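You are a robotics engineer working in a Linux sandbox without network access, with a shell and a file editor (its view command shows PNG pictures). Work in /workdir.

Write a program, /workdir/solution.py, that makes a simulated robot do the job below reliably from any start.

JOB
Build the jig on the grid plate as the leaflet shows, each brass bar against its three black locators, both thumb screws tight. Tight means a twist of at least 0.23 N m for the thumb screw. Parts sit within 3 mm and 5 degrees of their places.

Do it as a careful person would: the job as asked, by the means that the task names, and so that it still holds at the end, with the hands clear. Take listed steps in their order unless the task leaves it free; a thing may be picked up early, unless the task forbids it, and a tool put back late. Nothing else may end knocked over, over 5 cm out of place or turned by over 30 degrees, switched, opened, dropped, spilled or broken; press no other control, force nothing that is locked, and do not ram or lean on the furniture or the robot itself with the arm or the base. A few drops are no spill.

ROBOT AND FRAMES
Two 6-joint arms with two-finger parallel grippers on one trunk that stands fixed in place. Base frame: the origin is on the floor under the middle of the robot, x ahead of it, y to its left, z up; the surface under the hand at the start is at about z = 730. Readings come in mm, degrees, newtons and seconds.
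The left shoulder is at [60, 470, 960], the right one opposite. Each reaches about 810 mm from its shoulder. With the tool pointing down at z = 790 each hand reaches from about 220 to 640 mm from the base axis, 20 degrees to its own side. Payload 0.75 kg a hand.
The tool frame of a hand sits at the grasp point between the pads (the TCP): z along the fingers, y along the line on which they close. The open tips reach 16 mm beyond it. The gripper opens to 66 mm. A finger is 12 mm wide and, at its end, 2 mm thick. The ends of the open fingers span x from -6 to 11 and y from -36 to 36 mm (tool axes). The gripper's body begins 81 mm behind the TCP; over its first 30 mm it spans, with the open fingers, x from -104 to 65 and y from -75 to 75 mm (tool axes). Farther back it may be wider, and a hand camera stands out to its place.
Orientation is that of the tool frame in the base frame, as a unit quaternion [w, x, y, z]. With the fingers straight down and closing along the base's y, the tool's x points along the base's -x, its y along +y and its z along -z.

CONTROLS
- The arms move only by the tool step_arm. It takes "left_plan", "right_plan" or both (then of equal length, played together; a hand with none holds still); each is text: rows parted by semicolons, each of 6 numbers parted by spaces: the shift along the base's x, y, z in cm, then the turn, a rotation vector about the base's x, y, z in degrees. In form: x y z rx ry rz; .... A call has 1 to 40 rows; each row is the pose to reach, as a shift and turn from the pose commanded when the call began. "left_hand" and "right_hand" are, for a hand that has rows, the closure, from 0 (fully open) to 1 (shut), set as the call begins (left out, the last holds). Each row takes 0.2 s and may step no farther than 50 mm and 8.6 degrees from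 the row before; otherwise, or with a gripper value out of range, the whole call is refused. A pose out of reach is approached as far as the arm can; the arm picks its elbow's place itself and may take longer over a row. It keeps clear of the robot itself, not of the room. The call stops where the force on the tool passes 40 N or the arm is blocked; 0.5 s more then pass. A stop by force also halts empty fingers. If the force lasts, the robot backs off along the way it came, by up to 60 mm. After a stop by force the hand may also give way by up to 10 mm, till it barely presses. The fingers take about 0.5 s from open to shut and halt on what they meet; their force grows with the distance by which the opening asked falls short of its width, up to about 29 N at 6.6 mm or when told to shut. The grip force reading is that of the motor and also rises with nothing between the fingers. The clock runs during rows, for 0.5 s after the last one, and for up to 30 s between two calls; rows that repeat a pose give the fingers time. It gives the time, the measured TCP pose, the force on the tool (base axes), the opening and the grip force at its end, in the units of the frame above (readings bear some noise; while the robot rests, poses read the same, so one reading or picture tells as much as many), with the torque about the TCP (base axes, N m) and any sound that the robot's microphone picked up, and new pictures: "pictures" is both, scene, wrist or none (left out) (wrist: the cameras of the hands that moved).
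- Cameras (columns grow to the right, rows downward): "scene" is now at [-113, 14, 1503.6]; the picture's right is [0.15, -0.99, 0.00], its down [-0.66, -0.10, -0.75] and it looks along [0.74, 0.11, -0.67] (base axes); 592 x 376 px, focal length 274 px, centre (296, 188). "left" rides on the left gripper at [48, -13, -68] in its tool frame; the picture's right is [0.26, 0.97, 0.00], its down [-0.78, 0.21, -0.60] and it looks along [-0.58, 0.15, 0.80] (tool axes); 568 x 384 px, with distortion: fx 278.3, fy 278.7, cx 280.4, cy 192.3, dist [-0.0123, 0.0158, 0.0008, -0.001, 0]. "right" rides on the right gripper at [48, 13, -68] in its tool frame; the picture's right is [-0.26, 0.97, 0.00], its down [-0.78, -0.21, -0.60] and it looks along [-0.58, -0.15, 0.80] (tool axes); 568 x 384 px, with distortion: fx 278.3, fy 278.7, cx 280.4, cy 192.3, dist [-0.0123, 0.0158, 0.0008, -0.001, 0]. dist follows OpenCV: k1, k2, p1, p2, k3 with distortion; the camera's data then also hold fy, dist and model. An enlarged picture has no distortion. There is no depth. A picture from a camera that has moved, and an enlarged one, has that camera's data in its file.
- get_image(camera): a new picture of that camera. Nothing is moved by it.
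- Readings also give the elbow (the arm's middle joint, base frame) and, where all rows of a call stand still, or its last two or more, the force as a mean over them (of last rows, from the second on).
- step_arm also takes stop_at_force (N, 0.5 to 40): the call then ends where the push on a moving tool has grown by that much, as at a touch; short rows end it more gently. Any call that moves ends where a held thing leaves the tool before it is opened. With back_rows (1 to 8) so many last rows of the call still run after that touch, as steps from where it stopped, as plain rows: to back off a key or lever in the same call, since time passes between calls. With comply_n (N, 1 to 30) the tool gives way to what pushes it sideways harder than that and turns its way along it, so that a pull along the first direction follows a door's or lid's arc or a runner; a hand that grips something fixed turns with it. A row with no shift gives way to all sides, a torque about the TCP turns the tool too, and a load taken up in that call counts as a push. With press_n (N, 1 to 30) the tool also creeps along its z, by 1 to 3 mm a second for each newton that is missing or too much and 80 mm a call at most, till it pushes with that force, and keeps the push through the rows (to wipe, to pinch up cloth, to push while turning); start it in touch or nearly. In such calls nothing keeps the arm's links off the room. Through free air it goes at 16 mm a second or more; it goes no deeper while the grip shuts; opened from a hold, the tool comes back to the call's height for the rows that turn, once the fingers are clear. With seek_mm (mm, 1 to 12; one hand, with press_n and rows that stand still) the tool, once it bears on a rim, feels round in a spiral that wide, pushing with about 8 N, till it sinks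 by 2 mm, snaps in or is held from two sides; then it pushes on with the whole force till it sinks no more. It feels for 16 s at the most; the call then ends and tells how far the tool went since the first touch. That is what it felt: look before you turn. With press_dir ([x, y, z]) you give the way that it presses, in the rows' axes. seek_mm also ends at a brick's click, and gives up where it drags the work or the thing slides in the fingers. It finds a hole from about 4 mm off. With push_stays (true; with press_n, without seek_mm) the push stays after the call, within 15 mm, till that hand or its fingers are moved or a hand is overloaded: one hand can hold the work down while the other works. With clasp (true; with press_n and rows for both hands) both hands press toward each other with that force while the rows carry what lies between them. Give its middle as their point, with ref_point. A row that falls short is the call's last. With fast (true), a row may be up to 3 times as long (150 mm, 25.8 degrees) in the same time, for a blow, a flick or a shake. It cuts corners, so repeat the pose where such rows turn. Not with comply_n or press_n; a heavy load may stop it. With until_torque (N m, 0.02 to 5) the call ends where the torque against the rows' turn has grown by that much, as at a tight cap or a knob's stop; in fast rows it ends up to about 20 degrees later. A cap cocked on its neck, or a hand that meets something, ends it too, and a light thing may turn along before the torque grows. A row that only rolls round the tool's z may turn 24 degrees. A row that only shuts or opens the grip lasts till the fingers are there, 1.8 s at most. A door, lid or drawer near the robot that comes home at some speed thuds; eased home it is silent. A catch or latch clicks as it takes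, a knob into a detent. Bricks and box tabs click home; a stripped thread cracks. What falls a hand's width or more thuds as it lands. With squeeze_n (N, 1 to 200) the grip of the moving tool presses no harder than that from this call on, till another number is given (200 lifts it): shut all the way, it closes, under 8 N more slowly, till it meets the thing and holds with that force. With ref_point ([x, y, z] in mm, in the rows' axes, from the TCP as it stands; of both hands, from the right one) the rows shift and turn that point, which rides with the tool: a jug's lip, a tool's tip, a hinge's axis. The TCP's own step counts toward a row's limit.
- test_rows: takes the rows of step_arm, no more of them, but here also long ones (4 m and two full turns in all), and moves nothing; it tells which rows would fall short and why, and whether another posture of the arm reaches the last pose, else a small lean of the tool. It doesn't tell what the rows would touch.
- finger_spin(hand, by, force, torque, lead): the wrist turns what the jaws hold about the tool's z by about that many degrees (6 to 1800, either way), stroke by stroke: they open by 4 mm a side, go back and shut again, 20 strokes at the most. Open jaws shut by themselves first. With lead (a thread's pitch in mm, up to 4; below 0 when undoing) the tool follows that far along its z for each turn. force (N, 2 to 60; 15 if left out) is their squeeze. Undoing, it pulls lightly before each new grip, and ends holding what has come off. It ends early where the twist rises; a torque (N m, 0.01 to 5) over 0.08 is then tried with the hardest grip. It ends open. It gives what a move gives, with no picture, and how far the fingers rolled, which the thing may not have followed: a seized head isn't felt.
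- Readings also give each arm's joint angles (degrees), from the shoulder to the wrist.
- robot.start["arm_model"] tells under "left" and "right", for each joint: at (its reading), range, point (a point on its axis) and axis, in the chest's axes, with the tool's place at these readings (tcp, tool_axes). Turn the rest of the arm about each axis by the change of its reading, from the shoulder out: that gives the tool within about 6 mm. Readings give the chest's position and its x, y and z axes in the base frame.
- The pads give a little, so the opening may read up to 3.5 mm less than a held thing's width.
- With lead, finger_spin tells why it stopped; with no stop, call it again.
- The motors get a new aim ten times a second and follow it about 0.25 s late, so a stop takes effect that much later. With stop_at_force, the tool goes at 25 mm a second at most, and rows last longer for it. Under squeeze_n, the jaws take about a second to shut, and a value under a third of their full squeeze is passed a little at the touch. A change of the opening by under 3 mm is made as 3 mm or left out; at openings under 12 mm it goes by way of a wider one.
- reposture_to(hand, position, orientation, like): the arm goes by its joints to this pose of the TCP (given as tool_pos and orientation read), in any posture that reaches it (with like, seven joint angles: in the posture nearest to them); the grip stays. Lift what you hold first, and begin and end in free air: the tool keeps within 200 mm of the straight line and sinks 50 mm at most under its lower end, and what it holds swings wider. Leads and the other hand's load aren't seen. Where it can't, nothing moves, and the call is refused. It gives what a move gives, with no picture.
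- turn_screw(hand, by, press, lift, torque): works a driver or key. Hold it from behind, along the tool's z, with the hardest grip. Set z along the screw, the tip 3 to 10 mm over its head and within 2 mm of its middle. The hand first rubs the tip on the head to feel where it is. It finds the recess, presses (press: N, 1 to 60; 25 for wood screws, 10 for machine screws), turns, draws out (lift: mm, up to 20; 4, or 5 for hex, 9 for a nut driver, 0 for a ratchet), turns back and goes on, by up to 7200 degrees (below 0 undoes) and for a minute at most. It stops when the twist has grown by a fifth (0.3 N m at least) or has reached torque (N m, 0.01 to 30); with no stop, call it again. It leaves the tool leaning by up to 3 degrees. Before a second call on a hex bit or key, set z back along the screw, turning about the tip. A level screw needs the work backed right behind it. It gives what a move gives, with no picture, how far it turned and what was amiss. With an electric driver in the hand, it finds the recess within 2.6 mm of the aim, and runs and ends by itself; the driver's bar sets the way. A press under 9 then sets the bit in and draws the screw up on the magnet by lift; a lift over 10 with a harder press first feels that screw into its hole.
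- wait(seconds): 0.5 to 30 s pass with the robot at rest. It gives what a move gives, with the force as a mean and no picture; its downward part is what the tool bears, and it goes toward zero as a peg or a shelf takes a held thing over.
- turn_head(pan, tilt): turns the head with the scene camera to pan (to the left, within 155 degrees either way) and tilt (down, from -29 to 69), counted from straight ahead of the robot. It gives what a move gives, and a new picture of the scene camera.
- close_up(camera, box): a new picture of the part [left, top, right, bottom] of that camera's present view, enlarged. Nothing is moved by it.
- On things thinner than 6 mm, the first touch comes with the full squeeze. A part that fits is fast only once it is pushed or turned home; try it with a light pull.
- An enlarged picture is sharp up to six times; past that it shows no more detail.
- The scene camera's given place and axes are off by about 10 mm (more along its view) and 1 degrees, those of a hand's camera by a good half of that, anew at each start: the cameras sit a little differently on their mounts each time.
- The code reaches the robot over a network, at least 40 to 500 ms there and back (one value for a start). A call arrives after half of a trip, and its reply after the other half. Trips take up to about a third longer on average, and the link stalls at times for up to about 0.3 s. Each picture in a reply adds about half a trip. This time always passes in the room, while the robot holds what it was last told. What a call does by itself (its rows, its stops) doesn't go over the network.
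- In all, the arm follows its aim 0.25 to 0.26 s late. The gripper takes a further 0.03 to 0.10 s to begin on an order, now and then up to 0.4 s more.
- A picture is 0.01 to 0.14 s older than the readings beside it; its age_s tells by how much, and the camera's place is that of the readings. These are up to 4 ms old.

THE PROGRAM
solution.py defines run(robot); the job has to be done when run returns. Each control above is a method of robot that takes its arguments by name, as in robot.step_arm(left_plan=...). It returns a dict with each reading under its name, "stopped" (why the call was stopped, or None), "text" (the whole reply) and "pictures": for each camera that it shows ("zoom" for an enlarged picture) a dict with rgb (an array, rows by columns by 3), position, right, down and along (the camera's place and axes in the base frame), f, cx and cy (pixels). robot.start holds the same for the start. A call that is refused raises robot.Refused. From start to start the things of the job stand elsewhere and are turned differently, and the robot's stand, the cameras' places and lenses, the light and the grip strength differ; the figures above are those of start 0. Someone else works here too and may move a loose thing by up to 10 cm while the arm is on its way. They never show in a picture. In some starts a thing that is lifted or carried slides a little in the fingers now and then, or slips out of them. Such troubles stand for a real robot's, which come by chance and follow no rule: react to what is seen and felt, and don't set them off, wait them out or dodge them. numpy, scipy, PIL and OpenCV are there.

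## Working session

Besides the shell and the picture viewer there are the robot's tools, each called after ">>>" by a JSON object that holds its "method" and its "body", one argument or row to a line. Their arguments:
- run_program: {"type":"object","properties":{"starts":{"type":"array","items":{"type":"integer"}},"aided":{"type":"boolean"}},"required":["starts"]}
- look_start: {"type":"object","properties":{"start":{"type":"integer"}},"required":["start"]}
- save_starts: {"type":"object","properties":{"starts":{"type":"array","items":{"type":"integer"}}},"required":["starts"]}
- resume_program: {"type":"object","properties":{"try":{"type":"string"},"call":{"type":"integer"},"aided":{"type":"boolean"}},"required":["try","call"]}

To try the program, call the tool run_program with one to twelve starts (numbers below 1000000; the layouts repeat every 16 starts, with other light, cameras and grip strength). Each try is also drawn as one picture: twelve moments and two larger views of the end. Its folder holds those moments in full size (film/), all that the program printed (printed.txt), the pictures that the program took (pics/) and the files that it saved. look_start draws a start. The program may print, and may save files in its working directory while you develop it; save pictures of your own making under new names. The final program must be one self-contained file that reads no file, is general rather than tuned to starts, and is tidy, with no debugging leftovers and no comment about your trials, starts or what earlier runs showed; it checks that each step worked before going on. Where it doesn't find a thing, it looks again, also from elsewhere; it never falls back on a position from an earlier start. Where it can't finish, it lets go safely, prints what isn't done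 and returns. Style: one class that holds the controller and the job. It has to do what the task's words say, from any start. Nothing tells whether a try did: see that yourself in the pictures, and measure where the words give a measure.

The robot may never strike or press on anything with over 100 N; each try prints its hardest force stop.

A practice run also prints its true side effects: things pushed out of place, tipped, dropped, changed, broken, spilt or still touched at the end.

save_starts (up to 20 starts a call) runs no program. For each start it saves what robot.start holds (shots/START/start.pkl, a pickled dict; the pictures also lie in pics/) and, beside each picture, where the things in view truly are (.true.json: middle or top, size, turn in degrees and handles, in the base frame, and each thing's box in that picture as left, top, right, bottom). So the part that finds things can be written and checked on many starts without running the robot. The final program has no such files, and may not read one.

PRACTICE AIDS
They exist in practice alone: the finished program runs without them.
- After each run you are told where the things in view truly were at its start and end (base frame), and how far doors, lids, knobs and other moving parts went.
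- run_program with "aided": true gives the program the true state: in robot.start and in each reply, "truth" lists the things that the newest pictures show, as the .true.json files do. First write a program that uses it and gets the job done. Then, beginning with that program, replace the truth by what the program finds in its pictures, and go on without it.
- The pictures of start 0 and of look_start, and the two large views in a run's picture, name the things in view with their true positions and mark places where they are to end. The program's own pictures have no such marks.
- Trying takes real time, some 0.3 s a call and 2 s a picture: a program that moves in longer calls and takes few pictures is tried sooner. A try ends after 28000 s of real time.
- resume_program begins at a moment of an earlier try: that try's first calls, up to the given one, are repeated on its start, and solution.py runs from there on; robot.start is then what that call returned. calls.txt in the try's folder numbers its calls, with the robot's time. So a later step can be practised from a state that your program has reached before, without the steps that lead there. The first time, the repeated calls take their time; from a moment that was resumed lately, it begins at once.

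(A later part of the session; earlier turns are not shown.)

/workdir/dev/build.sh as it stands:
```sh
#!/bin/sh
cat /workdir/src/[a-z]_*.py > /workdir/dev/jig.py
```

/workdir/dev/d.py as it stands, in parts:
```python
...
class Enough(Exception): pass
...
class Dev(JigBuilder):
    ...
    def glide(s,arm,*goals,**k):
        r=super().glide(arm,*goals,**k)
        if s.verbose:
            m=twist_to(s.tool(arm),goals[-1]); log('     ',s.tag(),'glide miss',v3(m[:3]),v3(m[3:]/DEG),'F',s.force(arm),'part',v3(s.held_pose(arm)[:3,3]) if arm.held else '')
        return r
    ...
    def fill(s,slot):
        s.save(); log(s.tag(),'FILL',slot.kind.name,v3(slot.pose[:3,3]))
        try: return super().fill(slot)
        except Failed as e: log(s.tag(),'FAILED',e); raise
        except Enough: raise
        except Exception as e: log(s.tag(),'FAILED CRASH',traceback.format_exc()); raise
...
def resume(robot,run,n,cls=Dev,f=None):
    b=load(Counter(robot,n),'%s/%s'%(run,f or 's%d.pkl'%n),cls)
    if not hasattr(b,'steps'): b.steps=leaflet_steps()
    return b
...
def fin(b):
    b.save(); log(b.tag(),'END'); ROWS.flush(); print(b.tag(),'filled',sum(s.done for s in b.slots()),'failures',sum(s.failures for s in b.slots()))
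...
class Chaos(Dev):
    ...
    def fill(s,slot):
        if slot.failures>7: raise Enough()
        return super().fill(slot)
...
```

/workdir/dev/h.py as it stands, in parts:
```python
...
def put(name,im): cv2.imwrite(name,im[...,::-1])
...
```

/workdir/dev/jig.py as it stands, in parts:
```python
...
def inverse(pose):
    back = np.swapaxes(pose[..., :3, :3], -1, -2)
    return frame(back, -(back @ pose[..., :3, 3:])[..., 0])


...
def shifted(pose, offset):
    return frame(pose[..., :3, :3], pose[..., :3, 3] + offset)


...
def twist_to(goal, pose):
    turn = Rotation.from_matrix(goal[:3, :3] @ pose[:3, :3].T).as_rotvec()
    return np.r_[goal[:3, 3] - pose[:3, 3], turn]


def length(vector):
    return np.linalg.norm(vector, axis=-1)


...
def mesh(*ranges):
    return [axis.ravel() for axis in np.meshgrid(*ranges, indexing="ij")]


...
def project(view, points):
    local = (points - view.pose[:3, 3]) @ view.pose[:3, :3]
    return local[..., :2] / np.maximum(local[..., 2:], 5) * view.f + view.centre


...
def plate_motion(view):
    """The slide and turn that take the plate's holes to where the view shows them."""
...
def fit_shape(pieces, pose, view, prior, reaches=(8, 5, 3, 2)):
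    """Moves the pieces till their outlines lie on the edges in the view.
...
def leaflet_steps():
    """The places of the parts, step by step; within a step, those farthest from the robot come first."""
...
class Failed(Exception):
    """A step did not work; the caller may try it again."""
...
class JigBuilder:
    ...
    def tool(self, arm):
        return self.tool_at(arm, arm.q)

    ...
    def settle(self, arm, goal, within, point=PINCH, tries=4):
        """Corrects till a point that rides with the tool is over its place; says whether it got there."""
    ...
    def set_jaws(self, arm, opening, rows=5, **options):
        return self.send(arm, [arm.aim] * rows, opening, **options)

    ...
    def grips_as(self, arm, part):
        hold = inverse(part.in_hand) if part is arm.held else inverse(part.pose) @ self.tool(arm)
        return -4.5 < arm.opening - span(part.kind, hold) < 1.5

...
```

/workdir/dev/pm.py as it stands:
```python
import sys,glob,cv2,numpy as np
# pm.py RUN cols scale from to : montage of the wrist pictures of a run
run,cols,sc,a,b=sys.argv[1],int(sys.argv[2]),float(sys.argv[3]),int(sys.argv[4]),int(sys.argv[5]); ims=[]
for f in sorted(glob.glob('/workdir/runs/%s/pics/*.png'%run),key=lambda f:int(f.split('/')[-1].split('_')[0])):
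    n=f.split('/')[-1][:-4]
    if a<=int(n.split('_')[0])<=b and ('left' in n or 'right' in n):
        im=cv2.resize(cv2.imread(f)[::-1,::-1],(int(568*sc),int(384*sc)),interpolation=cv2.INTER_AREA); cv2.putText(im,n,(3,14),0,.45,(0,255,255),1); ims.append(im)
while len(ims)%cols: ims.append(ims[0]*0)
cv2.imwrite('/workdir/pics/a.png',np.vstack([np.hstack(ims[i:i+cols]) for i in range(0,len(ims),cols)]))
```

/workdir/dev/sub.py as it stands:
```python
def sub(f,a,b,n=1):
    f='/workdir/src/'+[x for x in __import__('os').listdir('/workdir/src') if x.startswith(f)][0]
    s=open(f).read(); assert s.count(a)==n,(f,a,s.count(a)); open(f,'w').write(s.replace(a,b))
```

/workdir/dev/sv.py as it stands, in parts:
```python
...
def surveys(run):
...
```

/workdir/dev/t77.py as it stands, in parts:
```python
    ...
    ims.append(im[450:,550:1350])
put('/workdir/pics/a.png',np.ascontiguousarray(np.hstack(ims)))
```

```bash
cd /workdir/runs/037_start1015; cut -c1-200 log.txt | grep -av "turn None\|plan None\|missing\|plate moved" | head -24; cd ../../dev; python pm.py 037_start1015 3 0.8 0 330 2>&1 | tail -1
```

```text
c241 t460 survey 9.8s 20
c241 t460 FILL strap (0.0 -90.0 28.0)
   drag right c3.0 tilt50
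   c242 t481 look strap [ 178.9 -226.4  -20.1] t0 y117 level f0.91 s0.83 d (-1.1 -0.4 -0.1) 0.9s
   drag right c2.7 tilt50
c248 t496 FAILED the fingers did not get round the strap
c256 t502 survey 9.4s 20
c256 t502 FILL strap (0.0 -90.0 28.0)
   drag right c3.0 tilt50
   c257 t522 look strap [ 178.9 -226.3  -20. ] t0 y117 level f0.92 s0.85 d (-1.2 -0.3 -0.1) 0.9s
   drag right c2.7 tilt50
c265 t540 FAILED the fingers did not get round the strap
c273 t546 survey 9.9s 20
c273 t546 FILL strap (0.0 -90.0 28.0)
   c273 t546 seek strap (195.4 278.1 -13.9)
   c274 t561 look strap [193.3 277.1 -20. ] t0 y162 level f0.76 s0.81 d (0.0 -0.1 -0.2) 0.9s
   plan left c7.9 tilt45 az-18 op42 via (-200.0 -60.0 -32.0)level 5.6s
   c275 t572 look strap [194.3 276.9 -20. ] t0 y162 level f0.86 s0.76 d (1.1 -0.2 -0.0) 0.9s
   plan left c9.6 tilt45 az-18 op42 via (-200.0 -60.0 -32.0)level 0.1s
   c281 t584 hand s0.73 w23.4 (0.6 -0.6 -0.1) 0.4deg
   c282 t591 hand s0.56 w23.4 (-0.0 0.0 -0.2) 0.1deg
   c287 t600 look strap [-200.9  -60.1  -31.8] t0 y180 level f0.60 s0.54 d (-0.9 -0.3 -0.1) 3.0s
   plan right c1.3 tilt45 az-0 op42 direct 0.5s
   c289 t613 look strap [-202.6  -59.5  -32. ] t1 y0 askew f0.49 s0.67 d (-1.8 0.6 -0.2) 3.1s
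```

```bash
cd /workdir/dev; cat > e.py <<'EOF'
from sub import sub
sub('o','''        if not self.settle(arm, plan.tool, 1.3, tries=2) and length(twist_to(plan.tool, self.tool(arm))[:3]) > 4:
            raise Failed("the fingers did not get round the %s" % part.kind.name)
        self.set_jaws(arm, 0)
''','''        if plan.opening:
            if not self.settle(arm, plan.tool, 1.3, tries=2) and length((plan.tool - self.tool(arm))[:3, 3]) > 4:
                raise Failed("the fingers did not get round the %s" % part.kind.name)
            self.set_jaws(arm, 0)
''')
sub('o','''        """Lowers the open fingers round the part and shuts them."""''','''        """Lowers the open fingers round the part and shuts them, or the shut fingers onto it."""''')
EOF
python e.py; sh build.sh; cd ..; cat > solution.py <<'EOF'
import sys; sys.path.insert(0,'/workdir/dev')
from d import *
def run(robot):
    b=resume(robot,'035_start1015',235); b.steps=b.steps[:5]; b.most=8; b.verbose=True; slot=b.steps[4][0]; slot.failures=0
    def stop(*a): raise Enough()
    b.hover_over=stop
    try: b.fill(slot)
    except Enough: print('ENOUGH')
    except Failed as e: print(e)
    fin(b)
EOF
```

```text
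(no output)
```

>>> {"method": "resume_program", "body": {
  "try": "035_start1015",
  "call": 235,
  "aided": true
}}

```text
start 1015: the program crashed; ended at 460 s after 0 calls; force stops 0; side effects: none; picture: runs/038_start1015/film.png
truly, at the start (base frame, mm): rest pad middle [452.0, 344.0, 742.0], turned 66.0 degrees; rest pad middle [474.0, 441.0, 742.0], turned 144.0 degrees; locator middle [571.0, 220.0, 763.0], turned -90.0 degrees; locator middle [453.0, 274.0, 749.0], turned 32.0 degrees; locator middle [571.0, 340.0, 763.0], turned -90.0 degrees; heel post middle [418.0, 42.0, 750.0], turned -48.0 degrees; brass bar middle [674.0, 240.0, 750.0], turned -90.0 degrees; strap clamp middle [763.0, 309.0, 748.0], turned -17.0 degrees; rest pad middle [418.0, -359.0, 742.0], turned 21.0 degrees; rest pad middle [449.0, -16.0, 742.0], turned 91.0 degrees; locator middle [461.0, -179.0, 749.0], turned 120.0 degrees; locator middle [571.0, -220.0, 763.0], turned -90.0 degrees; locator middle [460.0, -338.0, 746.0], turned -91.0 degrees; heel post middle [530.0, -380.0, 750.0], turned 103.0 degrees; brass bar middle [674.0, -180.0, 750.0], turned -90.0 degrees; strap clamp middle [735.0, -275.0, 748.0], turned 114.0 degrees
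truly, at the end (base frame, mm): locator middle [571.0, 220.0, 763.0], turned -90.0 degrees; locator middle [453.0, 274.0, 749.0], turned 32.0 degrees; locator middle [571.0, 340.0, 763.0], turned -90.0 degrees; heel post middle [418.0, 42.0, 750.0], turned -48.0 degrees; brass bar middle [674.0, 240.0, 750.0], turned -90.0 degrees; strap clamp middle [763.0, 309.0, 748.0], turned -17.0 degrees; locator middle [540.0, 1.0, 769.0], turned 174.0 degrees; locator middle [600.0, 1.0, 769.0], turned -115.0 degrees; heel post middle [570.0, -89.0, 770.0], turned 21.0 degrees; brass bar middle [566.0, -29.0, 782.0], turned -90.0 degrees; strap clamp middle [750.0, -194.0, 748.0], turned 117.0 degrees; datum ball middle [428.0, 425.0, 754.0], turned -115.0 degrees; setting post middle [472.0, -272.0, 768.0], turned -115.0 degrees; thumb screw middle [571.0, 400.0, 775.0], turned -90.0 degrees; thumb screw middle [585.0, -368.0, 757.0], turned 120.0 degrees
Traceback (most recent call last):
  File "solution.py", line 7, in run
    try: b.fill(slot)
         ~~~~~~^^^^^^
  File "/workdir/dev/d.py", line 91, in fill
    s.save(); log(s.tag(),'FILL',slot.kind.name,v3(slot.pose[:3,3]))
    ~~~~~~^^
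  File "/workdir/dev/d.py", line 101, in save
    dump({k:v for k,v in vars(s).items() if k not in('robot','view','send','head_offset')},'s%d.pkl'%s.robot.n)
    ~~~~^^^^^^^^^^^^^^^^^^^^^^^^^^^^^^^^^^^^^^^^^^^^^^^^^^^^^^^^^^^^^^^^^^^^^^^^^^^^^^^^^^^^^^^^^^^^^^^^^^^^^^^
  File "/workdir/dev/h.py", line 16, in dump
    with open(p,'wb') as f: Pk(f).dump(o)
                            ~~~~~~~~~~^^^
AttributeError: Can't get local object 'run.<locals>.stop'
```

```bash
cd /workdir; cat > solution.py <<'EOF'
import sys; sys.path.insert(0,'/workdir/dev')
from d import *
class D2(Dev):
    def hover_over(s,*a): raise Enough()
def run(robot):
    b=resume(robot,'035_start1015',235,D2); b.steps=b.steps[:5]; b.most=8; b.verbose=True; slot=b.steps[4][0]; slot.failures=0
    try: b.fill(slot)
    except Enough: print('ENOUGH')
    except Failed as e: print(e)
    fin(b)
EOF
```

```text
(no output)
```

>>> {"method": "resume_program", "body": {
  "try": "035_start1015",
  "call": 235,
  "aided": true
}}

```text
start 1015: the program ran to its end; ended at 622 s after 37 calls; force stops 0; side effects: none; picture: runs/039_start1015/film.png
truly, at the start (base frame, mm): rest pad middle [452.0, 344.0, 742.0], turned 66.0 degrees; rest pad middle [474.0, 441.0, 742.0], turned 144.0 degrees; locator middle [571.0, 220.0, 763.0], turned -90.0 degrees; locator middle [453.0, 274.0, 749.0], turned 32.0 degrees; locator middle [571.0, 340.0, 763.0], turned -90.0 degrees; heel post middle [418.0, 42.0, 750.0], turned -48.0 degrees; brass bar middle [674.0, 240.0, 750.0], turned -90.0 degrees; strap clamp middle [763.0, 309.0, 748.0], turned -17.0 degrees; rest pad middle [418.0, -359.0, 742.0], turned 21.0 degrees; rest pad middle [449.0, -16.0, 742.0], turned 91.0 degrees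; locator middle [461.0, -179.0, 749.0], turned 120.0 degrees; locator middle [571.0, -220.0, 763.0], turned -90.0 degrees; locator middle [460.0, -338.0, 746.0], turned -91.0 degrees; heel post middle [530.0, -380.0, 750.0], turned 103.0 degrees; brass bar middle [674.0, -180.0, 750.0], turned -90.0 degrees; strap clamp middle [735.0, -275.0, 748.0], turned 114.0 degrees
truly, at the end (base frame, mm): locator middle [571.0, 220.0, 763.0], turned -90.0 degrees; locator middle [453.0, 274.0, 749.0], turned 32.0 degrees; locator middle [571.0, 340.0, 763.0], turned -90.0 degrees; heel post middle [418.0, 42.0, 750.0], turned -48.0 degrees; brass bar middle [674.0, 240.0, 750.0], turned -90.0 degrees; strap clamp middle [763.0, 309.0, 748.0], turned -17.0 degrees; locator middle [540.0, 1.0, 769.0], turned 174.0 degrees; locator middle [600.0, 1.0, 769.0], turned -115.0 degrees; heel post middle [570.0, -89.0, 770.0], turned 21.0 degrees; brass bar middle [566.0, -29.0, 782.0], turned -90.0 degrees; strap clamp middle [750.0, -194.0, 748.0], turned 117.0 degrees; datum ball middle [428.0, 425.0, 754.0], turned -115.0 degrees; setting post middle [472.0, -272.0, 768.0], turned -115.0 degrees; thumb screw middle [571.0, 400.0, 775.0], turned -90.0 degrees; thumb screw middle [585.0, -368.0, 757.0], turned 120.0 degrees; fixture kit board middle [629.0, 30.0, 752.0], turned -90.0 degrees
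the strap can't be turned the right way
c272 t622 filled 7 failures 1
```

```bash
cd /workdir/runs/039_start1015; cut -c1-200 log.txt | grep -av "turn None\|plan None\|missing\|plate moved" | head -50
```

```text
c235 t460 FILL strap (0.0 -90.0 28.0)
   drag right c3.0 tilt50
   c236 t471 look strap [ 178.8 -226.4  -20. ] t0 y117 level f0.91 s0.81 d (-1.2 -0.4 -0.1) 0.9s
   drag right c2.6 tilt50
      c237 t480 glide miss (1.8 -0.2 -0.1) (-0.0 0.1 -0.1) F (-18.4 -5.7 4.6) part 
      c239 t483 glide miss (1.1 0.3 5.1) (0.1 -0.6 -0.2) F (-14.0 -6.7 6.7) part 
      c240 t486 glide miss (0.1 0.1 -2.4) (-0.1 0.1 0.0) F (14.4 6.0 -7.9) part 
      c242 t490 glide miss (-1.1 1.4 -0.6) (0.1 -0.0 0.3) F (13.0 6.6 -6.0) part 
   c242 t490 look strap [ 179.3 -226.3  -20.2] t1 y117 askew f0.92 s0.85 d (37.7 14.7 -0.2) 1.7s
   drag right c2.8 tilt50
   c243 t499 look strap [ 179.  -226.3  -20. ] t0 y117 level f0.92 s0.83 d (-0.3 0.0 0.2) 0.8s
   drag right c2.7 tilt50
      c244 t507 glide miss (0.8 -1.2 0.3) (-0.2 0.1 -0.2) F (-17.8 -5.9 3.4) part 
      c245 t509 glide miss (1.7 0.8 5.2) (0.3 -0.5 0.1) F (-12.9 -6.3 6.6) part 
      c246 t512 glide miss (-1.8 1.7 -3.2) (0.4 0.5 -0.0) F (15.1 6.0 -7.2) part 
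      c248 t516 glide miss (-1.4 -0.5 -2.6) (-0.3 0.2 0.1) F (8.7 3.3 -5.3) part 
   c248 t516 look strap [ 179.1 -226.   -19.9] t0 y-63 askew f0.89 s0.86 d (37.3 15.0 0.1) 0.8s
   drag right c2.7 tilt50
   c249 t524 look strap [ 178.8 -226.2  -20.1] t0 y117 level f0.92 s0.84 d (-0.3 -0.2 -0.1) 0.8s
   drag right c2.7 tilt50
      c250 t533 glide miss (0.9 -0.2 0.7) (-0.1 0.3 0.1) F (-17.2 -5.2 4.1) part 
      c251 t534 glide miss (1.7 0.1 5.1) (0.4 -0.5 -0.1) F (-14.6 -6.9 7.0) part 
      c252 t538 glide miss (-2.1 0.8 -3.9) (0.2 0.3 -0.1) F (14.5 7.2 -7.6) part 
      c254 t542 glide miss (-0.5 -1.1 -0.6) (-0.7 -0.2 0.2) F (13.9 5.5 -6.6) part 
   c254 t542 look strap [ 176.6 -217.1  -20.7] t1 y-64 askew f0.66 s0.66 d (35.0 23.8 -0.6) 0.9s
   drag right c3.5 tilt50
   c255 t550 look strap [ 179.2 -226.2  -20. ] t0 y117 level f0.92 s0.85 d (2.6 -9.1 0.7) 0.9s
   drag right c2.8 tilt50
      c256 t560 glide miss (0.4 -1.5 -0.2) (0.3 -0.0 -0.3) F (-16.8 -6.5 4.5) part 
      c257 t561 glide miss (2.4 2.5 5.2) (-0.2 -0.7 0.4) F (-11.9 -4.1 5.6) part 
      c258 t565 glide miss (-2.1 -0.1 -3.4) (0.2 0.8 -0.1) F (15.0 7.1 -7.8) part 
      c260 t568 glide miss (-1.9 0.1 -4.2) (-0.4 0.4 0.3) F (11.5 3.0 -6.3) part 
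   c260 t568 look strap [ 180.  -225.9  -19.9] t1 y116 askew f0.91 s0.87 d (38.0 14.9 0.1) 1.9s
   drag right c3.1 tilt50
   c261 t578 look strap [ 178.9 -226.3  -20.1] t0 y117 level f0.91 s0.83 d (-1.0 -0.4 -0.2) 0.9s
   drag right c2.7 tilt50
      c262 t587 glide miss (0.4 -1.2 -0.1) (-0.1 0.2 -0.2) F (-17.1 -5.4 4.3) part 
      c263 t589 glide miss (2.5 1.8 5.2) (0.3 -0.4 0.2) F (-14.7 -6.6 6.8) part 
      c264 t593 glide miss (-2.2 0.9 -2.5) (0.3 0.5 0.2) F (15.8 4.8 -7.3) part 
      c266 t596 glide miss (-1.2 -0.4 -1.8) (-0.1 -0.1 -0.3) F (15.1 5.2 -6.7) part 
   c266 t596 look strap [ 175.9 -216.9  -20.7] t1 y-64 askew f0.69 s0.60 d (34.2 24.1 -0.6) 0.8s
   drag right c3.4 tilt50
   c267 t604 look strap [ 179.3 -225.9  -20.2] t0 y-63 askew f0.91 s0.86 d (3.3 -9.0 0.5) 0.8s
   drag right c2.8 tilt50
      c268 t613 glide miss (-0.5 -0.2 -0.2) (0.1 0.1 -0.4) F (-17.2 -7.4 4.0) part 
      c269 t615 glide miss (2.3 -0.9 5.4) (0.1 -0.5 -0.1) F (-14.6 -4.5 6.7) part 
      c270 t618 glide miss (-0.6 -1.5 -2.5) (0.2 0.3 -0.1) F (14.5 7.1 -7.5) part 
      c272 t622 glide miss (1.0 -1.1 -2.0) (-0.6 -0.2 0.0) F (14.2 6.7 -5.5) part 
   c272 t622 look strap [ 175.4 -217.8  -20. ] t0 y117 level f0.68 s0.63 d (33.4 22.8 0.2) 0.8s
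c272 t622 FAILED the strap can't be turned the right way
```

```bash
cd /workdir/dev; cat > e.py <<'EOF'
from sub import sub
sub('o','''        if self.grips_as(arm, part) or arm.opening < 3:
            self.glide(arm, shifted(tool, move + (Z if arm.opening > 3 else -3 * Z)), pace=0.25, hold=1)
            part.pose = shifted(part.pose, move)
''','''        if arm.opening < 3:
            tool = shifted(tool, -14 * Z)
            self.glide(arm, tool, hold=2, learn=False)
        elif not self.grips_as(arm, part):
            return
        self.glide(arm, shifted(tool, move + Z), pace=0.25, hold=1, learn=arm.opening > 3)
        part.pose = shifted(part.pose, move)
''')
sub('n','length(spots - middle) / 20','length(spots - middle) / 5')
EOF
python e.py; sh build.sh; cd ..; cat > solution.py <<'EOF'
import sys; sys.path.insert(0,'/workdir/dev')
from d import *
class D2(Dev):
    count=0
    def hover_over(s,*a): raise Enough()
    def plan_drag(s,p):
        s.count+=1
        if s.count>5: raise Enough()
        return super().plan_drag(p)
def run(robot):
    b=resume(robot,'035_start1015',235,D2); b.steps=b.steps[:5]; b.most=8; b.verbose=True; slot=b.steps[4][0]; slot.failures=0
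    try: b.fill(slot)
    except Enough: print('ENOUGH')
    except Failed as e: print(e)
    fin(b)
EOF
```

```text
(no output)
```

>>> {"method": "resume_program", "body": {
  "try": "035_start1015",
  "call": 235,
  "aided": true
}}

```text
start 1015: the program ran to its end; ended at 526 s after 21 calls; force stops 0; side effects: grid strap is still touched; picture: runs/040_start1015/film.png
truly, at the start (base frame, mm): rest pad middle [452.0, 344.0, 742.0], turned 66.0 degrees; rest pad middle [474.0, 441.0, 742.0], turned 144.0 degrees; locator middle [571.0, 220.0, 763.0], turned -90.0 degrees; locator middle [453.0, 274.0, 749.0], turned 32.0 degrees; locator middle [571.0, 340.0, 763.0], turned -90.0 degrees; heel post middle [418.0, 42.0, 750.0], turned -48.0 degrees; brass bar middle [674.0, 240.0, 750.0], turned -90.0 degrees; strap clamp middle [763.0, 309.0, 748.0], turned -17.0 degrees; rest pad middle [418.0, -359.0, 742.0], turned 21.0 degrees; rest pad middle [449.0, -16.0, 742.0], turned 91.0 degrees; locator middle [461.0, -179.0, 749.0], turned 120.0 degrees; locator middle [571.0, -220.0, 763.0], turned -90.0 degrees; locator middle [460.0, -338.0, 746.0], turned -91.0 degrees; heel post middle [530.0, -380.0, 750.0], turned 103.0 degrees; brass bar middle [674.0, -180.0, 750.0], turned -90.0 degrees; strap clamp middle [735.0, -275.0, 748.0], turned 114.0 degrees
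truly, at the end (base frame, mm): locator middle [571.0, 220.0, 763.0], turned -90.0 degrees; locator middle [453.0, 274.0, 749.0], turned 32.0 degrees; locator middle [571.0, 340.0, 763.0], turned -90.0 degrees; heel post middle [418.0, 42.0, 750.0], turned -48.0 degrees; brass bar middle [674.0, 240.0, 750.0], turned -90.0 degrees; strap clamp middle [763.0, 309.0, 748.0], turned -17.0 degrees; locator middle [540.0, 1.0, 769.0], turned 174.0 degrees; locator middle [600.0, 1.0, 769.0], turned -115.0 degrees; heel post middle [570.0, -89.0, 770.0], turned 21.0 degrees; brass bar middle [566.0, -29.0, 782.0], turned -90.0 degrees; strap clamp middle [701.0, -246.0, 782.0], turned 170.0 degrees; datum ball middle [428.0, 425.0, 754.0], turned -115.0 degrees; setting post middle [472.0, -272.0, 768.0], turned -115.0 degrees; thumb screw middle [571.0, 400.0, 775.0], turned -90.0 degrees; thumb screw middle [585.0, -368.0, 757.0], turned 120.0 degrees; fixture kit board middle [629.0, 30.0, 752.0], turned -90.0 degrees
ENOUGH
c256 t526 filled 7 failures 1
```

```bash
cd /workdir/runs/040_start1015; cut -c1-200 log.txt | grep -av "turn None\|plan None\|missing\|plate moved" | head -40
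```

```text
c235 t460 FILL strap (0.0 -90.0 28.0)
   drag right c4.2 tilt50
   c236 t471 look strap [ 178.8 -226.3  -20. ] t0 y117 level f0.91 s0.83 d (-1.2 -0.3 -0.1) 0.8s
   drag right c3.8 tilt50
      c237 t479 glide miss (1.7 -0.8 0.2) (0.1 0.0 -0.1) F (-18.5 -5.6 4.6) part 
      c239 t482 glide miss (1.0 0.3 5.0) (-0.1 -0.5 0.2) F (-14.6 -5.0 6.9) part 
      c240 t484 glide miss (3.8 1.9 11.0) (0.4 -1.4 0.2) F (-14.2 -3.6 8.5) part 
      c241 t487 glide miss (4.6 2.9 11.9) (1.0 -1.4 -0.1) F (14.3 4.6 -2.9) part 
      c243 t491 glide miss (-0.7 -0.3 -3.3) (-0.4 0.1 0.1) F (13.0 3.1 -5.4) part 
   c243 t491 look strap [ 151.  -260.9  -19.9] t0 y119 level f0.83 s0.84 d (9.4 -19.9 0.2) 0.9s
   turn right c5.3 tilt50 az-11 by50
   c244 t496 look strap [ 150.4 -260.8  -20.1] t0 y119 level f0.90 s0.82 d (-0.6 0.1 -0.3) 0.8s
   turn right c6.5 tilt50 az-11 by50
      c245 t502 glide miss (-0.5 -0.5 0.3) (-0.1 -0.2 -0.1) F (-14.3 -7.4 5.2) part 
      c246 t503 glide miss (0.6 -0.9 0.8) (0.1 -0.0 -0.3) F (-12.3 -6.5 6.3) part 
      c248 t509 glide miss (-0.4 0.9 -0.9) (-0.2 0.1 -0.0) F (13.8 7.0 -8.3) part 
      c250 t513 glide miss (0.4 -0.3 0.2) (-0.1 0.1 0.1) F (11.4 6.7 -6.7) part 
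   c250 t513 look strap [ 132.3 -275.5  -20.4] t0 y-10 askew f0.87 s0.79 d (19.6 -1.2 -0.2) 1.6s
   plan right c2.5 tilt40 az-10 op42 direct 0.2s
   c251 t516 look strap [ 131.1 -275.4  -20.1] t0 y-10 askew f0.88 s0.79 d (-1.3 0.1 0.2) 0.8s
   plan right c3.3 tilt45 az-10 op42 direct 0.2s
      c252 t519 glide miss (-1.1 -0.5 0.6) (0.0 -0.1 0.3) F (-11.5 -6.2 5.0) part 
      c253 t521 glide miss (-0.3 1.7 0.0) (0.0 0.0 0.1) F (-10.3 -6.3 5.4) part 
      c256 t526 glide miss (-1.6 -1.7 -6.2) (0.0 0.8 -0.2) F (14.3 7.7 -9.5) part (129.2 -277.1 13.6)
   c256 t526 hand s0.72 w23.7 (1.6 -0.9 0.7) 0.3deg
c256 t526 END
```

```bash
cd /workdir/runs; for r in 1039 1008 1018; do echo == $r; grep -a "stroke n\|head (\|FILL thumb\|SHOVE brass" 035_start$r/log.txt | sed -E 's/.*head \(.* (.*)\)/h\1/; s/.*stroke n([0-9]+) .*Tz ([-0-9.]+) g ([0-9.]+).*/T\2/; s/.*FILL.*/|FILL/; s/.*SHOVE.*/|SHOVE/' | tr '\n' ' '; echo; done; grep -a "TRUTH" 035_start1008/log.txt 035_start1018/log.txt | sed -E 's/heel post[^;]*;//g' | cut -c1-230 | tail -12
```

```text
== 1039
|SHOVE |FILL T0.16 h5.3 T0.23 h4.9 T0.23 h5.2 T0.25 h4.6 T0.21 h5.0 T0.27 h4.0 T0.19 h3.4 T0.22 h3.1 T0.2 h2.6 T0.24 h2.3 T0.22 h2.3 T0.16 h1.9 T0.22 h1.4 T0.19 h0.8 T0.16 h0.6 T0.53 h0.4 T0.38 h0.3 T0.43 h0.5 T0.46 h0.5 T0.52 T0.03 T-0.25 |SHOVE T0.16 h0.3 T0.46 h0.4 T0.38 h0.0 T0.51 T0.03 T-0.19 |FILL T0.13 h0.5 T0.56 h0.3 T0.52 
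== 1008
|SHOVE |FILL T0.03 h4.8 T0.18 h4.4 T0.16 h4.0 T0.07 h3.6 T0.17 h3.3 T0.17 h2.6 T0.16 h2.3 T0.17 h1.9 T0.18 h1.5 T0.16 h1.2 T0.21 h0.6 T0.07 h0.3 T0.27 h-0.0 T0.51 h-0.2 T0.43 h-0.2 T0.64 T0.14 T-0.15 |SHOVE T0.15 h-0.0 T0.33 h-0.1 T0.51 h-0.1 T0.65 T0.1 T-0.19 |FILL T0.13 h0.3 T0.67 h0.1 T0.43 
== 1018
|SHOVE |FILL T0.17 h4.7 T0.14 h4.3 T0.19 h4.0 T0.06 h3.6 T0.1 h3.5 T0.17 h3.0 T0.2 h2.8 T0.05 h2.4 T0.17 h2.0 T0.21 h1.9 T0.21 h1.6 T0.06 h1.1 T0.24 h1.0 T0.21 h0.5 T0.2 h0.3 T0.26 h-0.1 T0.29 h-0.4 T0.66 h-0.5 T0.64 T0.15 T-0.19 |SHOVE T0.18 h-0.2 T0.52 h-0.5 T0.56 
035_start1008/log.txt:c376 t870 TRUTH tight  brass bar [567.0, 38.0, 782.0] y-90.0 t0; strap clamp [570.0, 68.0, 796.0] y-89.0 t0;  brass bar [674.0, -230.0, 750.0] y-90.0 t0; strap clamp [651.0, -354.0, 748.0] y140.0 t0
035_start1008/log.txt:c404 t958 TRUTH shoved under strap  brass bar [563.0, 41.0, 782.0] y-90.0 t0; strap clamp [569.0, 68.0, 796.0] y-91.0 t0;  brass bar [674.0, -230.0, 750.0] y-90.0 t0; strap clamp [651.0, -354.0, 748.0] y140.0
035_start1008/log.txt:c450 t1051 TRUTH end  brass bar [567.0, 38.0, 782.0] y-89.0 t0; strap clamp [571.0, 68.0, 796.0] y-89.0 t0;  brass bar [674.0, -230.0, 750.0] y-90.0 t0; strap clamp [651.0, -354.0, 748.0] y140.0 t0
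035_start1018/log.txt:c283 t569 TRUTH bar laid  brass bar [565.0, -10.0, 782.0] y-90.0 t0; strap clamp [710.0, 313.0, 748.0] y-17.0 t0;  brass bar [674.0, -280.0, 750.0] y-90.0 t0; strap clamp [726.0, -375.0, 748.0] y90.0 t0
035_start1018/log.txt:c297 t604 TRUTH bar shoved  brass bar [564.0, -9.0, 782.0] y-90.0 t0; strap clamp [710.0, 313.0, 748.0] y-17.0 t0;  brass bar [674.0, -280.0, 750.0] y-90.0 t0; strap clamp [726.0, -375.0, 748.0] y90.0 t0
035_start1018/log.txt:c322 t639 TRUTH bar fixed  brass bar [566.0, -10.0, 782.0] y-89.0 t0; strap clamp [710.0, 313.0, 748.0] y-17.0 t0;  brass bar [674.0, -280.0, 750.0] y-90.0 t0; strap clamp [726.0, -375.0, 748.0] y90.0 t0
035_start1018/log.txt:c348 t690 TRUTH strap laid  brass bar [566.0, -10.0, 782.0] y-89.0 t0; strap clamp [571.0, 19.0, 796.0] y-90.0 t0;  brass bar [674.0, -280.0, 750.0] y-90.0 t0; strap clamp [726.0, -375.0, 748.0] y90.0 t0
035_start1018/log.txt:c361 t724 TRUTH strap shoved  brass bar [565.0, -10.0, 782.0] y-89.0 t0; strap clamp [575.0, 21.0, 796.0] y-89.0 t0;  brass bar [674.0, -280.0, 750.0] y-90.0 t0; strap clamp [726.0, -375.0, 748.0] y90.0 t0
035_start1018/log.txt:c384 t755 TRUTH strap fixed  brass bar [565.0, -10.0, 782.0] y-89.0 t0; strap clamp [569.0, 20.0, 796.0] y-89.0 t0;  brass bar [674.0, -280.0, 750.0] y-90.0 t0; strap clamp [726.0, -375.0, 748.0] y90.0 t0
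035_start1018/log.txt:c458 t1011 TRUTH tight  brass bar [565.0, -10.0, 782.0] y-89.0 t0; strap clamp [569.0, 20.0, 796.0] y-89.0 t0;  brass bar [674.0, -280.0, 750.0] y-90.0 t0; strap clamp [726.0, -375.0, 748.0] y90.0 t0
035_start1018/log.txt:c490 t1107 TRUTH shoved under strap  brass bar [564.0, -9.0, 782.0] y-90.0 t0; strap clamp [568.0, 20.0, 796.0] y-90.0 t0;  brass bar [674.0, -280.0, 750.0] y-90.0 t0; strap clamp [726.0, -375.0, 748.0] y90.0
035_start1018/log.txt:c497 t1107 TRUTH end  brass bar [564.0, -9.0, 782.0] y-90.0 t0; strap clamp [568.0, 20.0, 796.0] y-90.0 t0;  brass bar [674.0, -280.0, 750.0] y-90.0 t0; strap clamp [726.0, -375.0, 748.0] y90.0 t0
```

```bash
cd /workdir/dev; export OMP_NUM_THREADS=1; cat > e.py <<'EOF'
from sub import sub
sub('n','''        if part.kind.is_round or not np.isfinite(plan.cost):
''','''        if part.kind.is_round or not np.isfinite(plan.cost) or length((middle - plan.arm.mount[:3, 3])[:2]) < 650:
''')
sub('n','''on top of a long part that no hand can take, by which''','''on top of a long part that lies too far out, by which''')
EOF
python e.py; sh build.sh; awk 'length>120' jig.py; python -m pyflakes jig.py 2>/dev/null | head; cd ..; cp dev/jig.py solution.py; cp solution.py versions/v3.py; python -c "import solution"
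```

```text
(no output)
```

>>> {"method": "run_program", "body": {
  "starts": [2007,2000,2015,2009]
}}

```text
start 2007: the program ran to its end; ended at 1392 s after 559 calls; force stops 0; side effects: none; picture: runs/041_start2007/film.png
truly, at the start (base frame, mm): rest pad middle [452.0, 344.0, 742.0], turned 66.0 degrees; rest pad middle [474.0, 441.0, 742.0], turned 144.0 degrees; locator middle [571.0, 220.0, 763.0], turned -90.0 degrees; locator middle [453.0, 274.0, 749.0], turned 32.0 degrees; locator middle [571.0, 340.0, 763.0], turned -90.0 degrees; heel post middle [418.0, 42.0, 750.0], turned -48.0 degrees; brass bar middle [674.0, 240.0, 750.0], turned -90.0 degrees; strap clamp middle [763.0, 309.0, 748.0], turned -17.0 degrees; rest pad middle [418.0, -359.0, 742.0], turned 21.0 degrees; rest pad middle [449.0, -16.0, 742.0], turned 91.0 degrees; locator middle [461.0, -179.0, 749.0], turned 120.0 degrees; locator middle [571.0, -220.0, 763.0], turned -90.0 degrees; locator middle [460.0, -338.0, 746.0], turned -91.0 degrees; heel post middle [530.0, -380.0, 750.0], turned 103.0 degrees; brass bar middle [674.0, -180.0, 750.0], turned -90.0 degrees; strap clamp middle [735.0, -275.0, 748.0], turned 114.0 degrees
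truly, at the end (base frame, mm): rest pad middle [539.0, 90.0, 762.0], turned -32.0 degrees; rest pad middle [599.0, 90.0, 762.0], turned 173.0 degrees; locator middle [540.0, 60.0, 769.0], turned -159.0 degrees; locator middle [599.0, 60.0, 769.0], turned 107.0 degrees; locator middle [630.0, 90.0, 769.0], turned -134.0 degrees; heel post middle [569.0, 150.0, 770.0], turned 37.0 degrees; brass bar middle [566.0, 90.0, 782.0], turned -90.0 degrees; strap clamp middle [569.0, 120.0, 796.0], turned -90.0 degrees; locator middle [540.0, 0.0, 769.0], turned -172.0 degrees; locator middle [600.0, 0.0, 769.0], turned -45.0 degrees; locator middle [630.0, -30.0, 769.0], turned 135.0 degrees; brass bar middle [565.0, -30.0, 782.0], turned -90.0 degrees; strap clamp middle [570.0, -60.0, 796.0], turned -89.0 degrees; datum ball middle [509.0, 30.0, 774.0], turned 160.0 degrees; setting post middle [629.0, 30.0, 776.0], turned -128.0 degrees; thumb screw middle [569.0, 120.0, 789.0], turned -102.0 degrees
the fingers did not get round the heel post
the brass bar is not where it was
the strap is a little off its place

start 2000: the program ran to its end; ended at 1592 s after 561 calls; force stops 0; side effects: none; picture: runs/041_start2000/film.png
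truly, at the start (base frame, mm): rest pad middle [455.0, -23.0, 742.0], turned -11.0 degrees; rest pad middle [454.0, 86.0, 742.0], turned -10.0 degrees; locator middle [571.0, 170.0, 763.0], turned -90.0 degrees; locator middle [571.0, 230.0, 763.0], turned -90.0 degrees; locator middle [571.0, 290.0, 763.0], turned -90.0 degrees; heel post middle [464.0, 392.0, 750.0], turned -38.0 degrees; brass bar middle [674.0, 190.0, 750.0], turned -90.0 degrees; strap clamp middle [689.0, 250.0, 748.0], turned 22.0 degrees; rest pad middle [503.0, -426.0, 742.0], turned -165.0 degrees; rest pad middle [471.0, -193.0, 754.0], turned -78.0 degrees; locator middle [571.0, -210.0, 763.0], turned -90.0 degrees; locator middle [571.0, -270.0, 763.0], turned -90.0 degrees; locator middle [462.0, -346.0, 749.0], turned -46.0 degrees; heel post middle [440.0, -413.0, 750.0], turned -176.0 degrees; brass bar middle [674.0, -230.0, 750.0], turned -90.0 degrees; strap clamp middle [651.0, -354.0, 748.0], turned 140.0 degrees
truly, at the end (base frame, mm): rest pad middle [540.0, 39.0, 762.0], turned -13.0 degrees; rest pad middle [599.0, 39.0, 762.0], turned -67.0 degrees; locator middle [540.0, 10.0, 769.0], turned -147.0 degrees; locator middle [599.0, 9.0, 769.0], turned -65.0 degrees; locator middle [630.0, 39.0, 769.0], turned -124.0 degrees; heel post middle [570.0, 99.0, 770.0], turned 140.0 degrees; brass bar middle [566.0, 40.0, 782.0], turned -90.0 degrees; strap clamp middle [570.0, 69.0, 796.0], turned -91.0 degrees; locator middle [539.0, -50.0, 769.0], turned -29.0 degrees; locator middle [599.0, -50.0, 769.0], turned -141.0 degrees; locator middle [629.0, -81.0, 769.0], turned 4.0 degrees; brass bar middle [565.0, -80.0, 782.0], turned -90.0 degrees; strap clamp middle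 [568.0, -110.0, 796.0], turned -90.0 degrees; datum ball middle [509.0, -20.0, 774.0], turned 139.0 degrees; setting post middle [630.0, -21.0, 776.0], turned -105.0 degrees; thumb screw middle [570.0, 69.0, 789.0], turned -140.0 degrees

start 2015: the program ran to its end; ended at 1873 s after 817 calls; force stops 0; side effects: none; picture: runs/041_start2015/film.png
truly, at the start (base frame, mm): rest pad middle [427.0, 354.0, 742.0], turned 66.0 degrees; rest pad middle [426.0, 242.0, 742.0], turned -164.0 degrees; locator middle [571.0, 220.0, 763.0], turned -90.0 degrees; locator middle [571.0, 280.0, 763.0], turned -90.0 degrees; locator middle [571.0, 340.0, 763.0], turned -90.0 degrees; heel post middle [538.0, 390.0, 762.0], turned 138.0 degrees; brass bar middle [674.0, 240.0, 750.0], turned -90.0 degrees; strap clamp middle [740.0, 306.0, 748.0], turned -29.0 degrees; rest pad middle [463.0, -215.0, 742.0], turned 124.0 degrees; rest pad middle [382.0, -200.0, 742.0], turned 75.0 degrees; locator middle [429.0, -162.0, 744.0], turned 95.0 degrees; locator middle [571.0, -220.0, 763.0], turned -90.0 degrees; locator middle [460.0, -264.0, 746.0], turned 92.0 degrees; heel post middle [439.0, 34.0, 750.0], turned 172.0 degrees; brass bar middle [674.0, -180.0, 750.0], turned -90.0 degrees; strap clamp middle [747.0, -292.0, 748.0], turned 121.0 degrees
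truly, at the end (base frame, mm): locator middle [538.0, 59.0, 769.0], turned -152.0 degrees; locator middle [598.0, 59.0, 769.0], turned -139.0 degrees; locator middle [628.0, 89.0, 769.0], turned -63.0 degrees; heel post middle [568.0, 149.0, 770.0], turned 149.0 degrees; brass bar middle [565.0, 89.0, 782.0], turned -90.0 degrees; strap clamp middle [569.0, 119.0, 796.0], turned -89.0 degrees; locator middle [538.0, -1.0, 769.0], turned 14.0 degrees; locator middle [598.0, -1.0, 769.0], turned -39.0 degrees; locator middle [628.0, -31.0, 769.0], turned -81.0 degrees; heel post middle [568.0, -91.0, 770.0], turned -152.0 degrees; brass bar middle [564.0, -31.0, 782.0], turned -90.0 degrees; strap clamp middle [567.0, -61.0, 796.0], turned -89.0 degrees; datum ball middle [508.0, 29.0, 774.0], turned 155.0 degrees; setting post middle [628.0, 29.0, 776.0], turned 133.0 degrees; thumb screw middle [568.0, 119.0, 789.0], turned -88.0 degrees; thumb screw middle [568.0, -61.0, 789.0], turned 122.0 degrees
the pad did not find its hole

start 2009: the program ran to its end; ended at 1899 s after 623 calls; force stops 0; side effects: none; picture: runs/041_start2009/film.png
truly, at the start (base frame, mm): rest pad middle [396.0, 337.0, 742.0], turned -24.0 degrees; rest pad middle [459.0, 230.0, 756.0], turned -90.0 degrees; locator middle [521.0, 170.0, 763.0], turned -90.0 degrees; locator middle [521.0, 230.0, 763.0], turned -90.0 degrees; locator middle [521.0, 290.0, 763.0], turned -90.0 degrees; heel post middle [371.0, 263.0, 740.0], turned 91.0 degrees; brass bar middle [644.0, 127.0, 750.0], turned -12.0 degrees; strap clamp middle [599.0, 335.0, 748.0], turned -4.0 degrees; rest pad middle [362.0, 64.0, 742.0], turned -89.0 degrees; rest pad middle [394.0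, -79.0, 742.0], turned 144.0 degrees; locator middle [521.0, -210.0, 763.0], turned -90.0 degrees; locator middle [521.0, -270.0, 763.0], turned -90.0 degrees; locator middle [486.0, -383.0, 762.0], turned 48.0 degrees; heel post middle [408.0, -419.0, 750.0], turned -177.0 degrees; brass bar middle [610.0, -244.0, 750.0], turned -112.0 degrees; strap clamp middle [561.0, -419.0, 748.0], turned -95.0 degrees
truly, at the end (base frame, mm): rest pad middle [549.0, 39.0, 762.0], turned -94.0 degrees; rest pad middle [489.0, 40.0, 762.0], turned 175.0 degrees; locator middle [489.0, -50.0, 769.0], turned -166.0 degrees; locator middle [549.0, 9.0, 769.0], turned -129.0 degrees; locator middle [580.0, 39.0, 769.0], turned -127.0 degrees; heel post middle [519.0, 100.0, 770.0], turned 126.0 degrees; brass bar middle [516.0, 40.0, 782.0], turned 90.0 degrees; strap clamp middle [520.0, 70.0, 796.0], turned -91.0 degrees; locator middle [489.0, 10.0, 769.0], turned -48.0 degrees; locator middle [549.0, -50.0, 769.0], turned -148.0 degrees; brass bar middle [515.0, -80.0, 782.0], turned -90.0 degrees; strap clamp middle [519.0, -111.0, 796.0], turned -90.0 degrees; datum ball middle [459.0, -20.0, 774.0], turned 11.0 degrees; setting post middle [579.0, -21.0, 776.0], turned -28.0 degrees; thumb screw middle [520.0, 70.0, 789.0], turned 85.0 degrees; thumb screw middle [519.0, -110.0, 789.0], turned 171.0 degrees
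the left arm was stopped in row 4 (left hand): the held thing left the tool; the commanded pose is now the measured one
the locator is not where it was
the locator is not where it was
the locator can't be put down as it is held
the left arm was stopped in row 6 (left hand): the held thing left the tool; the commanded pose is now the measured one
the strap is a little off its place
```

```bash
cd /workdir; ls runs/041_start2007 runs/041_start2007/film | head -30; cat dev/t72.py | head -30; python -c "
import cv2; print(cv2.imread('runs/041_start2007/film.png').shape)"
```

```text
runs/041_start2007:
calls.txt
film
film.png
pics
printed.txt
solution.py

runs/041_start2007/film:
00_0s.png
01_30s.png
02_90s.png
03_137s.png
04_202s.png
05_319s.png
06_448s.png
07_701s.png
08_819s.png
09_962s.png
10_1189s.png
11_1392s.png
from sv import *
from multiprocessing import Pool
def rigid(v):
    spots=on_level(v,hole_blobs(v),-.6); gap,near=cKDTree(PLATE_HOLES).query(spots); ok=gap<7
    d=(spots-PLATE_HOLES[near])[ok]; H=PLATE_HOLES[near][ok]
    A=np.vstack([np.c_[np.ones(len(H)),0*H[:,0],-H[:,1]],np.c_[0*H[:,0],np.ones(len(H)),H[:,0]]]); r=least_squares(lambda x:A@x-np.r_[d[:,0],d[:,1]],np.zeros(3),loss='cauchy',f_scale=.4).x
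    v.pose=inverse(frame(spin(2,r[2]),(r[0],r[1],0)))@v.pose; return '(%.1f %.1f %.1f)'%(r[0],r[1],r[2]/DEG)
def one(run):
    V=list(surveys(run)); out=[]
    for n,v in V[-6:]:
        txt='  %d plate%s'%(n,rigid(v)); steps=leaflet_steps(); ok=True
        for sl in steps[3]+steps[4]:
            v.blockers=[(o.kind.pieces,o.pose) for st in steps[:5] for o in st if o is not sl]
            pose,sup=fit_shape(sl.kind.drawn,sl.pose,v,lambda pose:twist_to(pose,sl.pose)/[9,9,.3,.01,.01,1]); t=twist_to(pose,sl.pose); ok&=sup>.45
            txt+=' |%s %4.1f %4.1f %4.1f°'%(sl.kind.name[0],t[0],t[1],t[5]/DEG)
        if ok: out.append(txt)
    return run+'\n'+'\n'.join(out[-2:])
runs=sys.argv[1:] or '027_start1 027_start4 028_start2 028_start6 028_start8 029_start25 029_start29 029_start30 030_start16 030_start27 032_start1011 032_start1018 032_start1020 034_start1017 034_start1039'.split()
print('\n'.join(Pool(2).map(one,runs)))
(1000, 1280, 3)
```

```bash
cd /workdir/dev; export OMP_NUM_THREADS=1; cat sv.py | head -30; cat > fin.py <<'EOF'
from sv import *
from multiprocessing import Pool
def one(run):
    n,v=list(surveys(run))[-1]; v.pose=inverse(plate_motion(v))@v.pose; steps=leaflet_steps(); S=[s for st in steps for s in st]; txt=run
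    for sl in steps[3]+steps[4]+steps[5]:
        v.blockers=[(o.kind.pieces,o.pose) for o in S if o is not sl]
        sp=[.3,.3,6,.01,.01,.01] if sl.kind is SCREW else [9,9,.3,.01,.01,1]
        pose,sup=fit_shape(sl.kind.drawn,sl.pose,v,lambda pose:twist_to(pose,sl.pose)/sp); t=twist_to(pose,sl.pose)
        txt+=' |screw dz %.1f s%.2f'%(t[2],sup) if sl.kind is SCREW else ' |%s %.1f %.1f %.1f°'%(sl.kind.name[:2],t[0],t[1],t[5]/DEG)
    px=project(v,np.transpose(mesh([-95,95],[-160,160],[0,50]))); lo,hi=px.min(0).astype(int),px.max(0).astype(int)
    im=np.clip(v.rgb*170,0,255).astype(np.uint8)[max(lo[1],0):hi[1],lo[0]:hi[0]]; im=cv2.resize(im,(640,400)); cv2.putText(im,run,(4,16),0,.55,(255,255,0),1)
    return txt,im
R=Pool(2).map(one,sys.argv[1:]); print('\n'.join(r[0] for r in R)); ims=[r[1] for r in R]
if len(ims)%2: ims.append(ims[0]*0)
put('/workdir/pics/a.png',np.vstack([np.hstack(ims[i:i+2]) for i in range(0,len(ims),2)]))
EOF
python fin.py 041_start2007 041_start2000 041_start2015 041_start2009
```

```text
from h import *
import glob,json,os
def pic(f):
    p=json.load(open(f[:-3]+'json')); p['rgb']=cv2.imread(f)[...,::-1]; return p
def surveys(run):
    F=sorted(glob.glob('/workdir/runs/%s/pics/*_zoom.png'%run),key=lambda f:int(os.path.basename(f).split('_')[0])); G=[]
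    for f in F:
        n=int(os.path.basename(f).split('_')[0])
        if G and n-G[-1][-1][0]<=1: G[-1].append((n,f))
        else: G.append([(n,f)])
    pose=white=None
    for g in G:
        P=[make_view(p,camera_pose(p),200.) for p in (pic(f) for _,f in g)]
        c=np.max([p.centre for p in P],0); size=np.max([c-p.centre+p.rgb.shape[1::-1] for p in P],0).astype(int)
        v=Record(f=P[0].f,centre=c,pose=P[0].pose,rgb=np.zeros((size[1],size[0],3),np.float32),blockers=[])
        for p in P: cv2.warpAffine(p.rgb,np.c_[np.eye(2),v.centre-p.centre],v.rgb.shape[1::-1],v.rgb,cv2.INTER_LINEAR,cv2.BORDER_TRANSPARENT)
        if pose is None: pose=v.pose=locate_grid(v,762); white=JigBuilder.plate_grey(v)
        v.pose=pose; v.rgb/=white; yield g[0][0],v
if __name__=='__main__':
    ims=[]
    for n,v in surveys(sys.argv[1]):
        p0=v.pose; spots=on_level(v,hole_blobs(v),-.6); gap,near=cKDTree(PLATE_HOLES).query(spots); ok=gap<9
        d=(spots-PLATE_HOLES[near])[ok]; H=PLATE_HOLES[near][ok]; txt='%d n%d shift %s yaw %.2f'%(n,ok.sum(),np.median(d,0)[:2].round(1),-np.polyfit(H[:,1],d[:,0],1)[0]/DEG)
        gap,near=cKDTree(RACK_HOLES).query(on_level(v,hole_blobs(v),-6.6)); txt+=' rack %s'%np.median((on_level(v,hole_blobs(v),-6.6)-RACK_HOLES[near])[gap<9],0)[:2].round(1)
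        if n>=int(sys.argv[2]):
            centre_on_plate(v); steps=leaflet_steps()
            for sl in steps[3]+steps[4]:
                v.blockers=[(o.kind.pieces,o.pose) for st in steps[:(4 if sl.kind is STRAP else 3)] for o in st]
                pose,sup=fit_shape(sl.kind.drawn,sl.pose,v,lambda pose:twist_to(pose,sl.pose)/[9,9,.3,.01,.01,1]); t=twist_to(pose,sl.pose)
                txt+=' | %s %.1f %.1f %.1fdeg s%.2f'%(sl.kind.name[:5],t[0],t[1],t[5]/DEG,sup)
041_start2007 |br 0.5 0.2 0.4° |br -0.2 -0.1 0.3° |st -0.9 0.5 -0.1° |st -0.0 -0.6 1.0° |screw dz -0.5 s0.52 |screw dz -0.3 s0.55
041_start2000 |br 0.1 -0.2 0.1° |br -0.2 0.2 0.1° |st -0.6 -0.1 -0.7° |st -0.8 0.2 0.5° |screw dz -0.5 s0.50 |screw dz -0.6 s0.54
041_start2015 |br 0.3 0.1 0.2° |br -0.3 0.3 0.0° |st 0.2 0.1 0.9° |st -1.0 -0.4 1.3° |screw dz -0.3 s0.54 |screw dz -0.4 s0.59
041_start2009 |br 0.1 -0.1 0.2° |br -0.2 0.3 -0.0° |st 0.2 0.6 -1.0° |st -0.4 -0.6 -0.1° |screw dz -0.5 s0.61 |screw dz -0.5 s0.56
```

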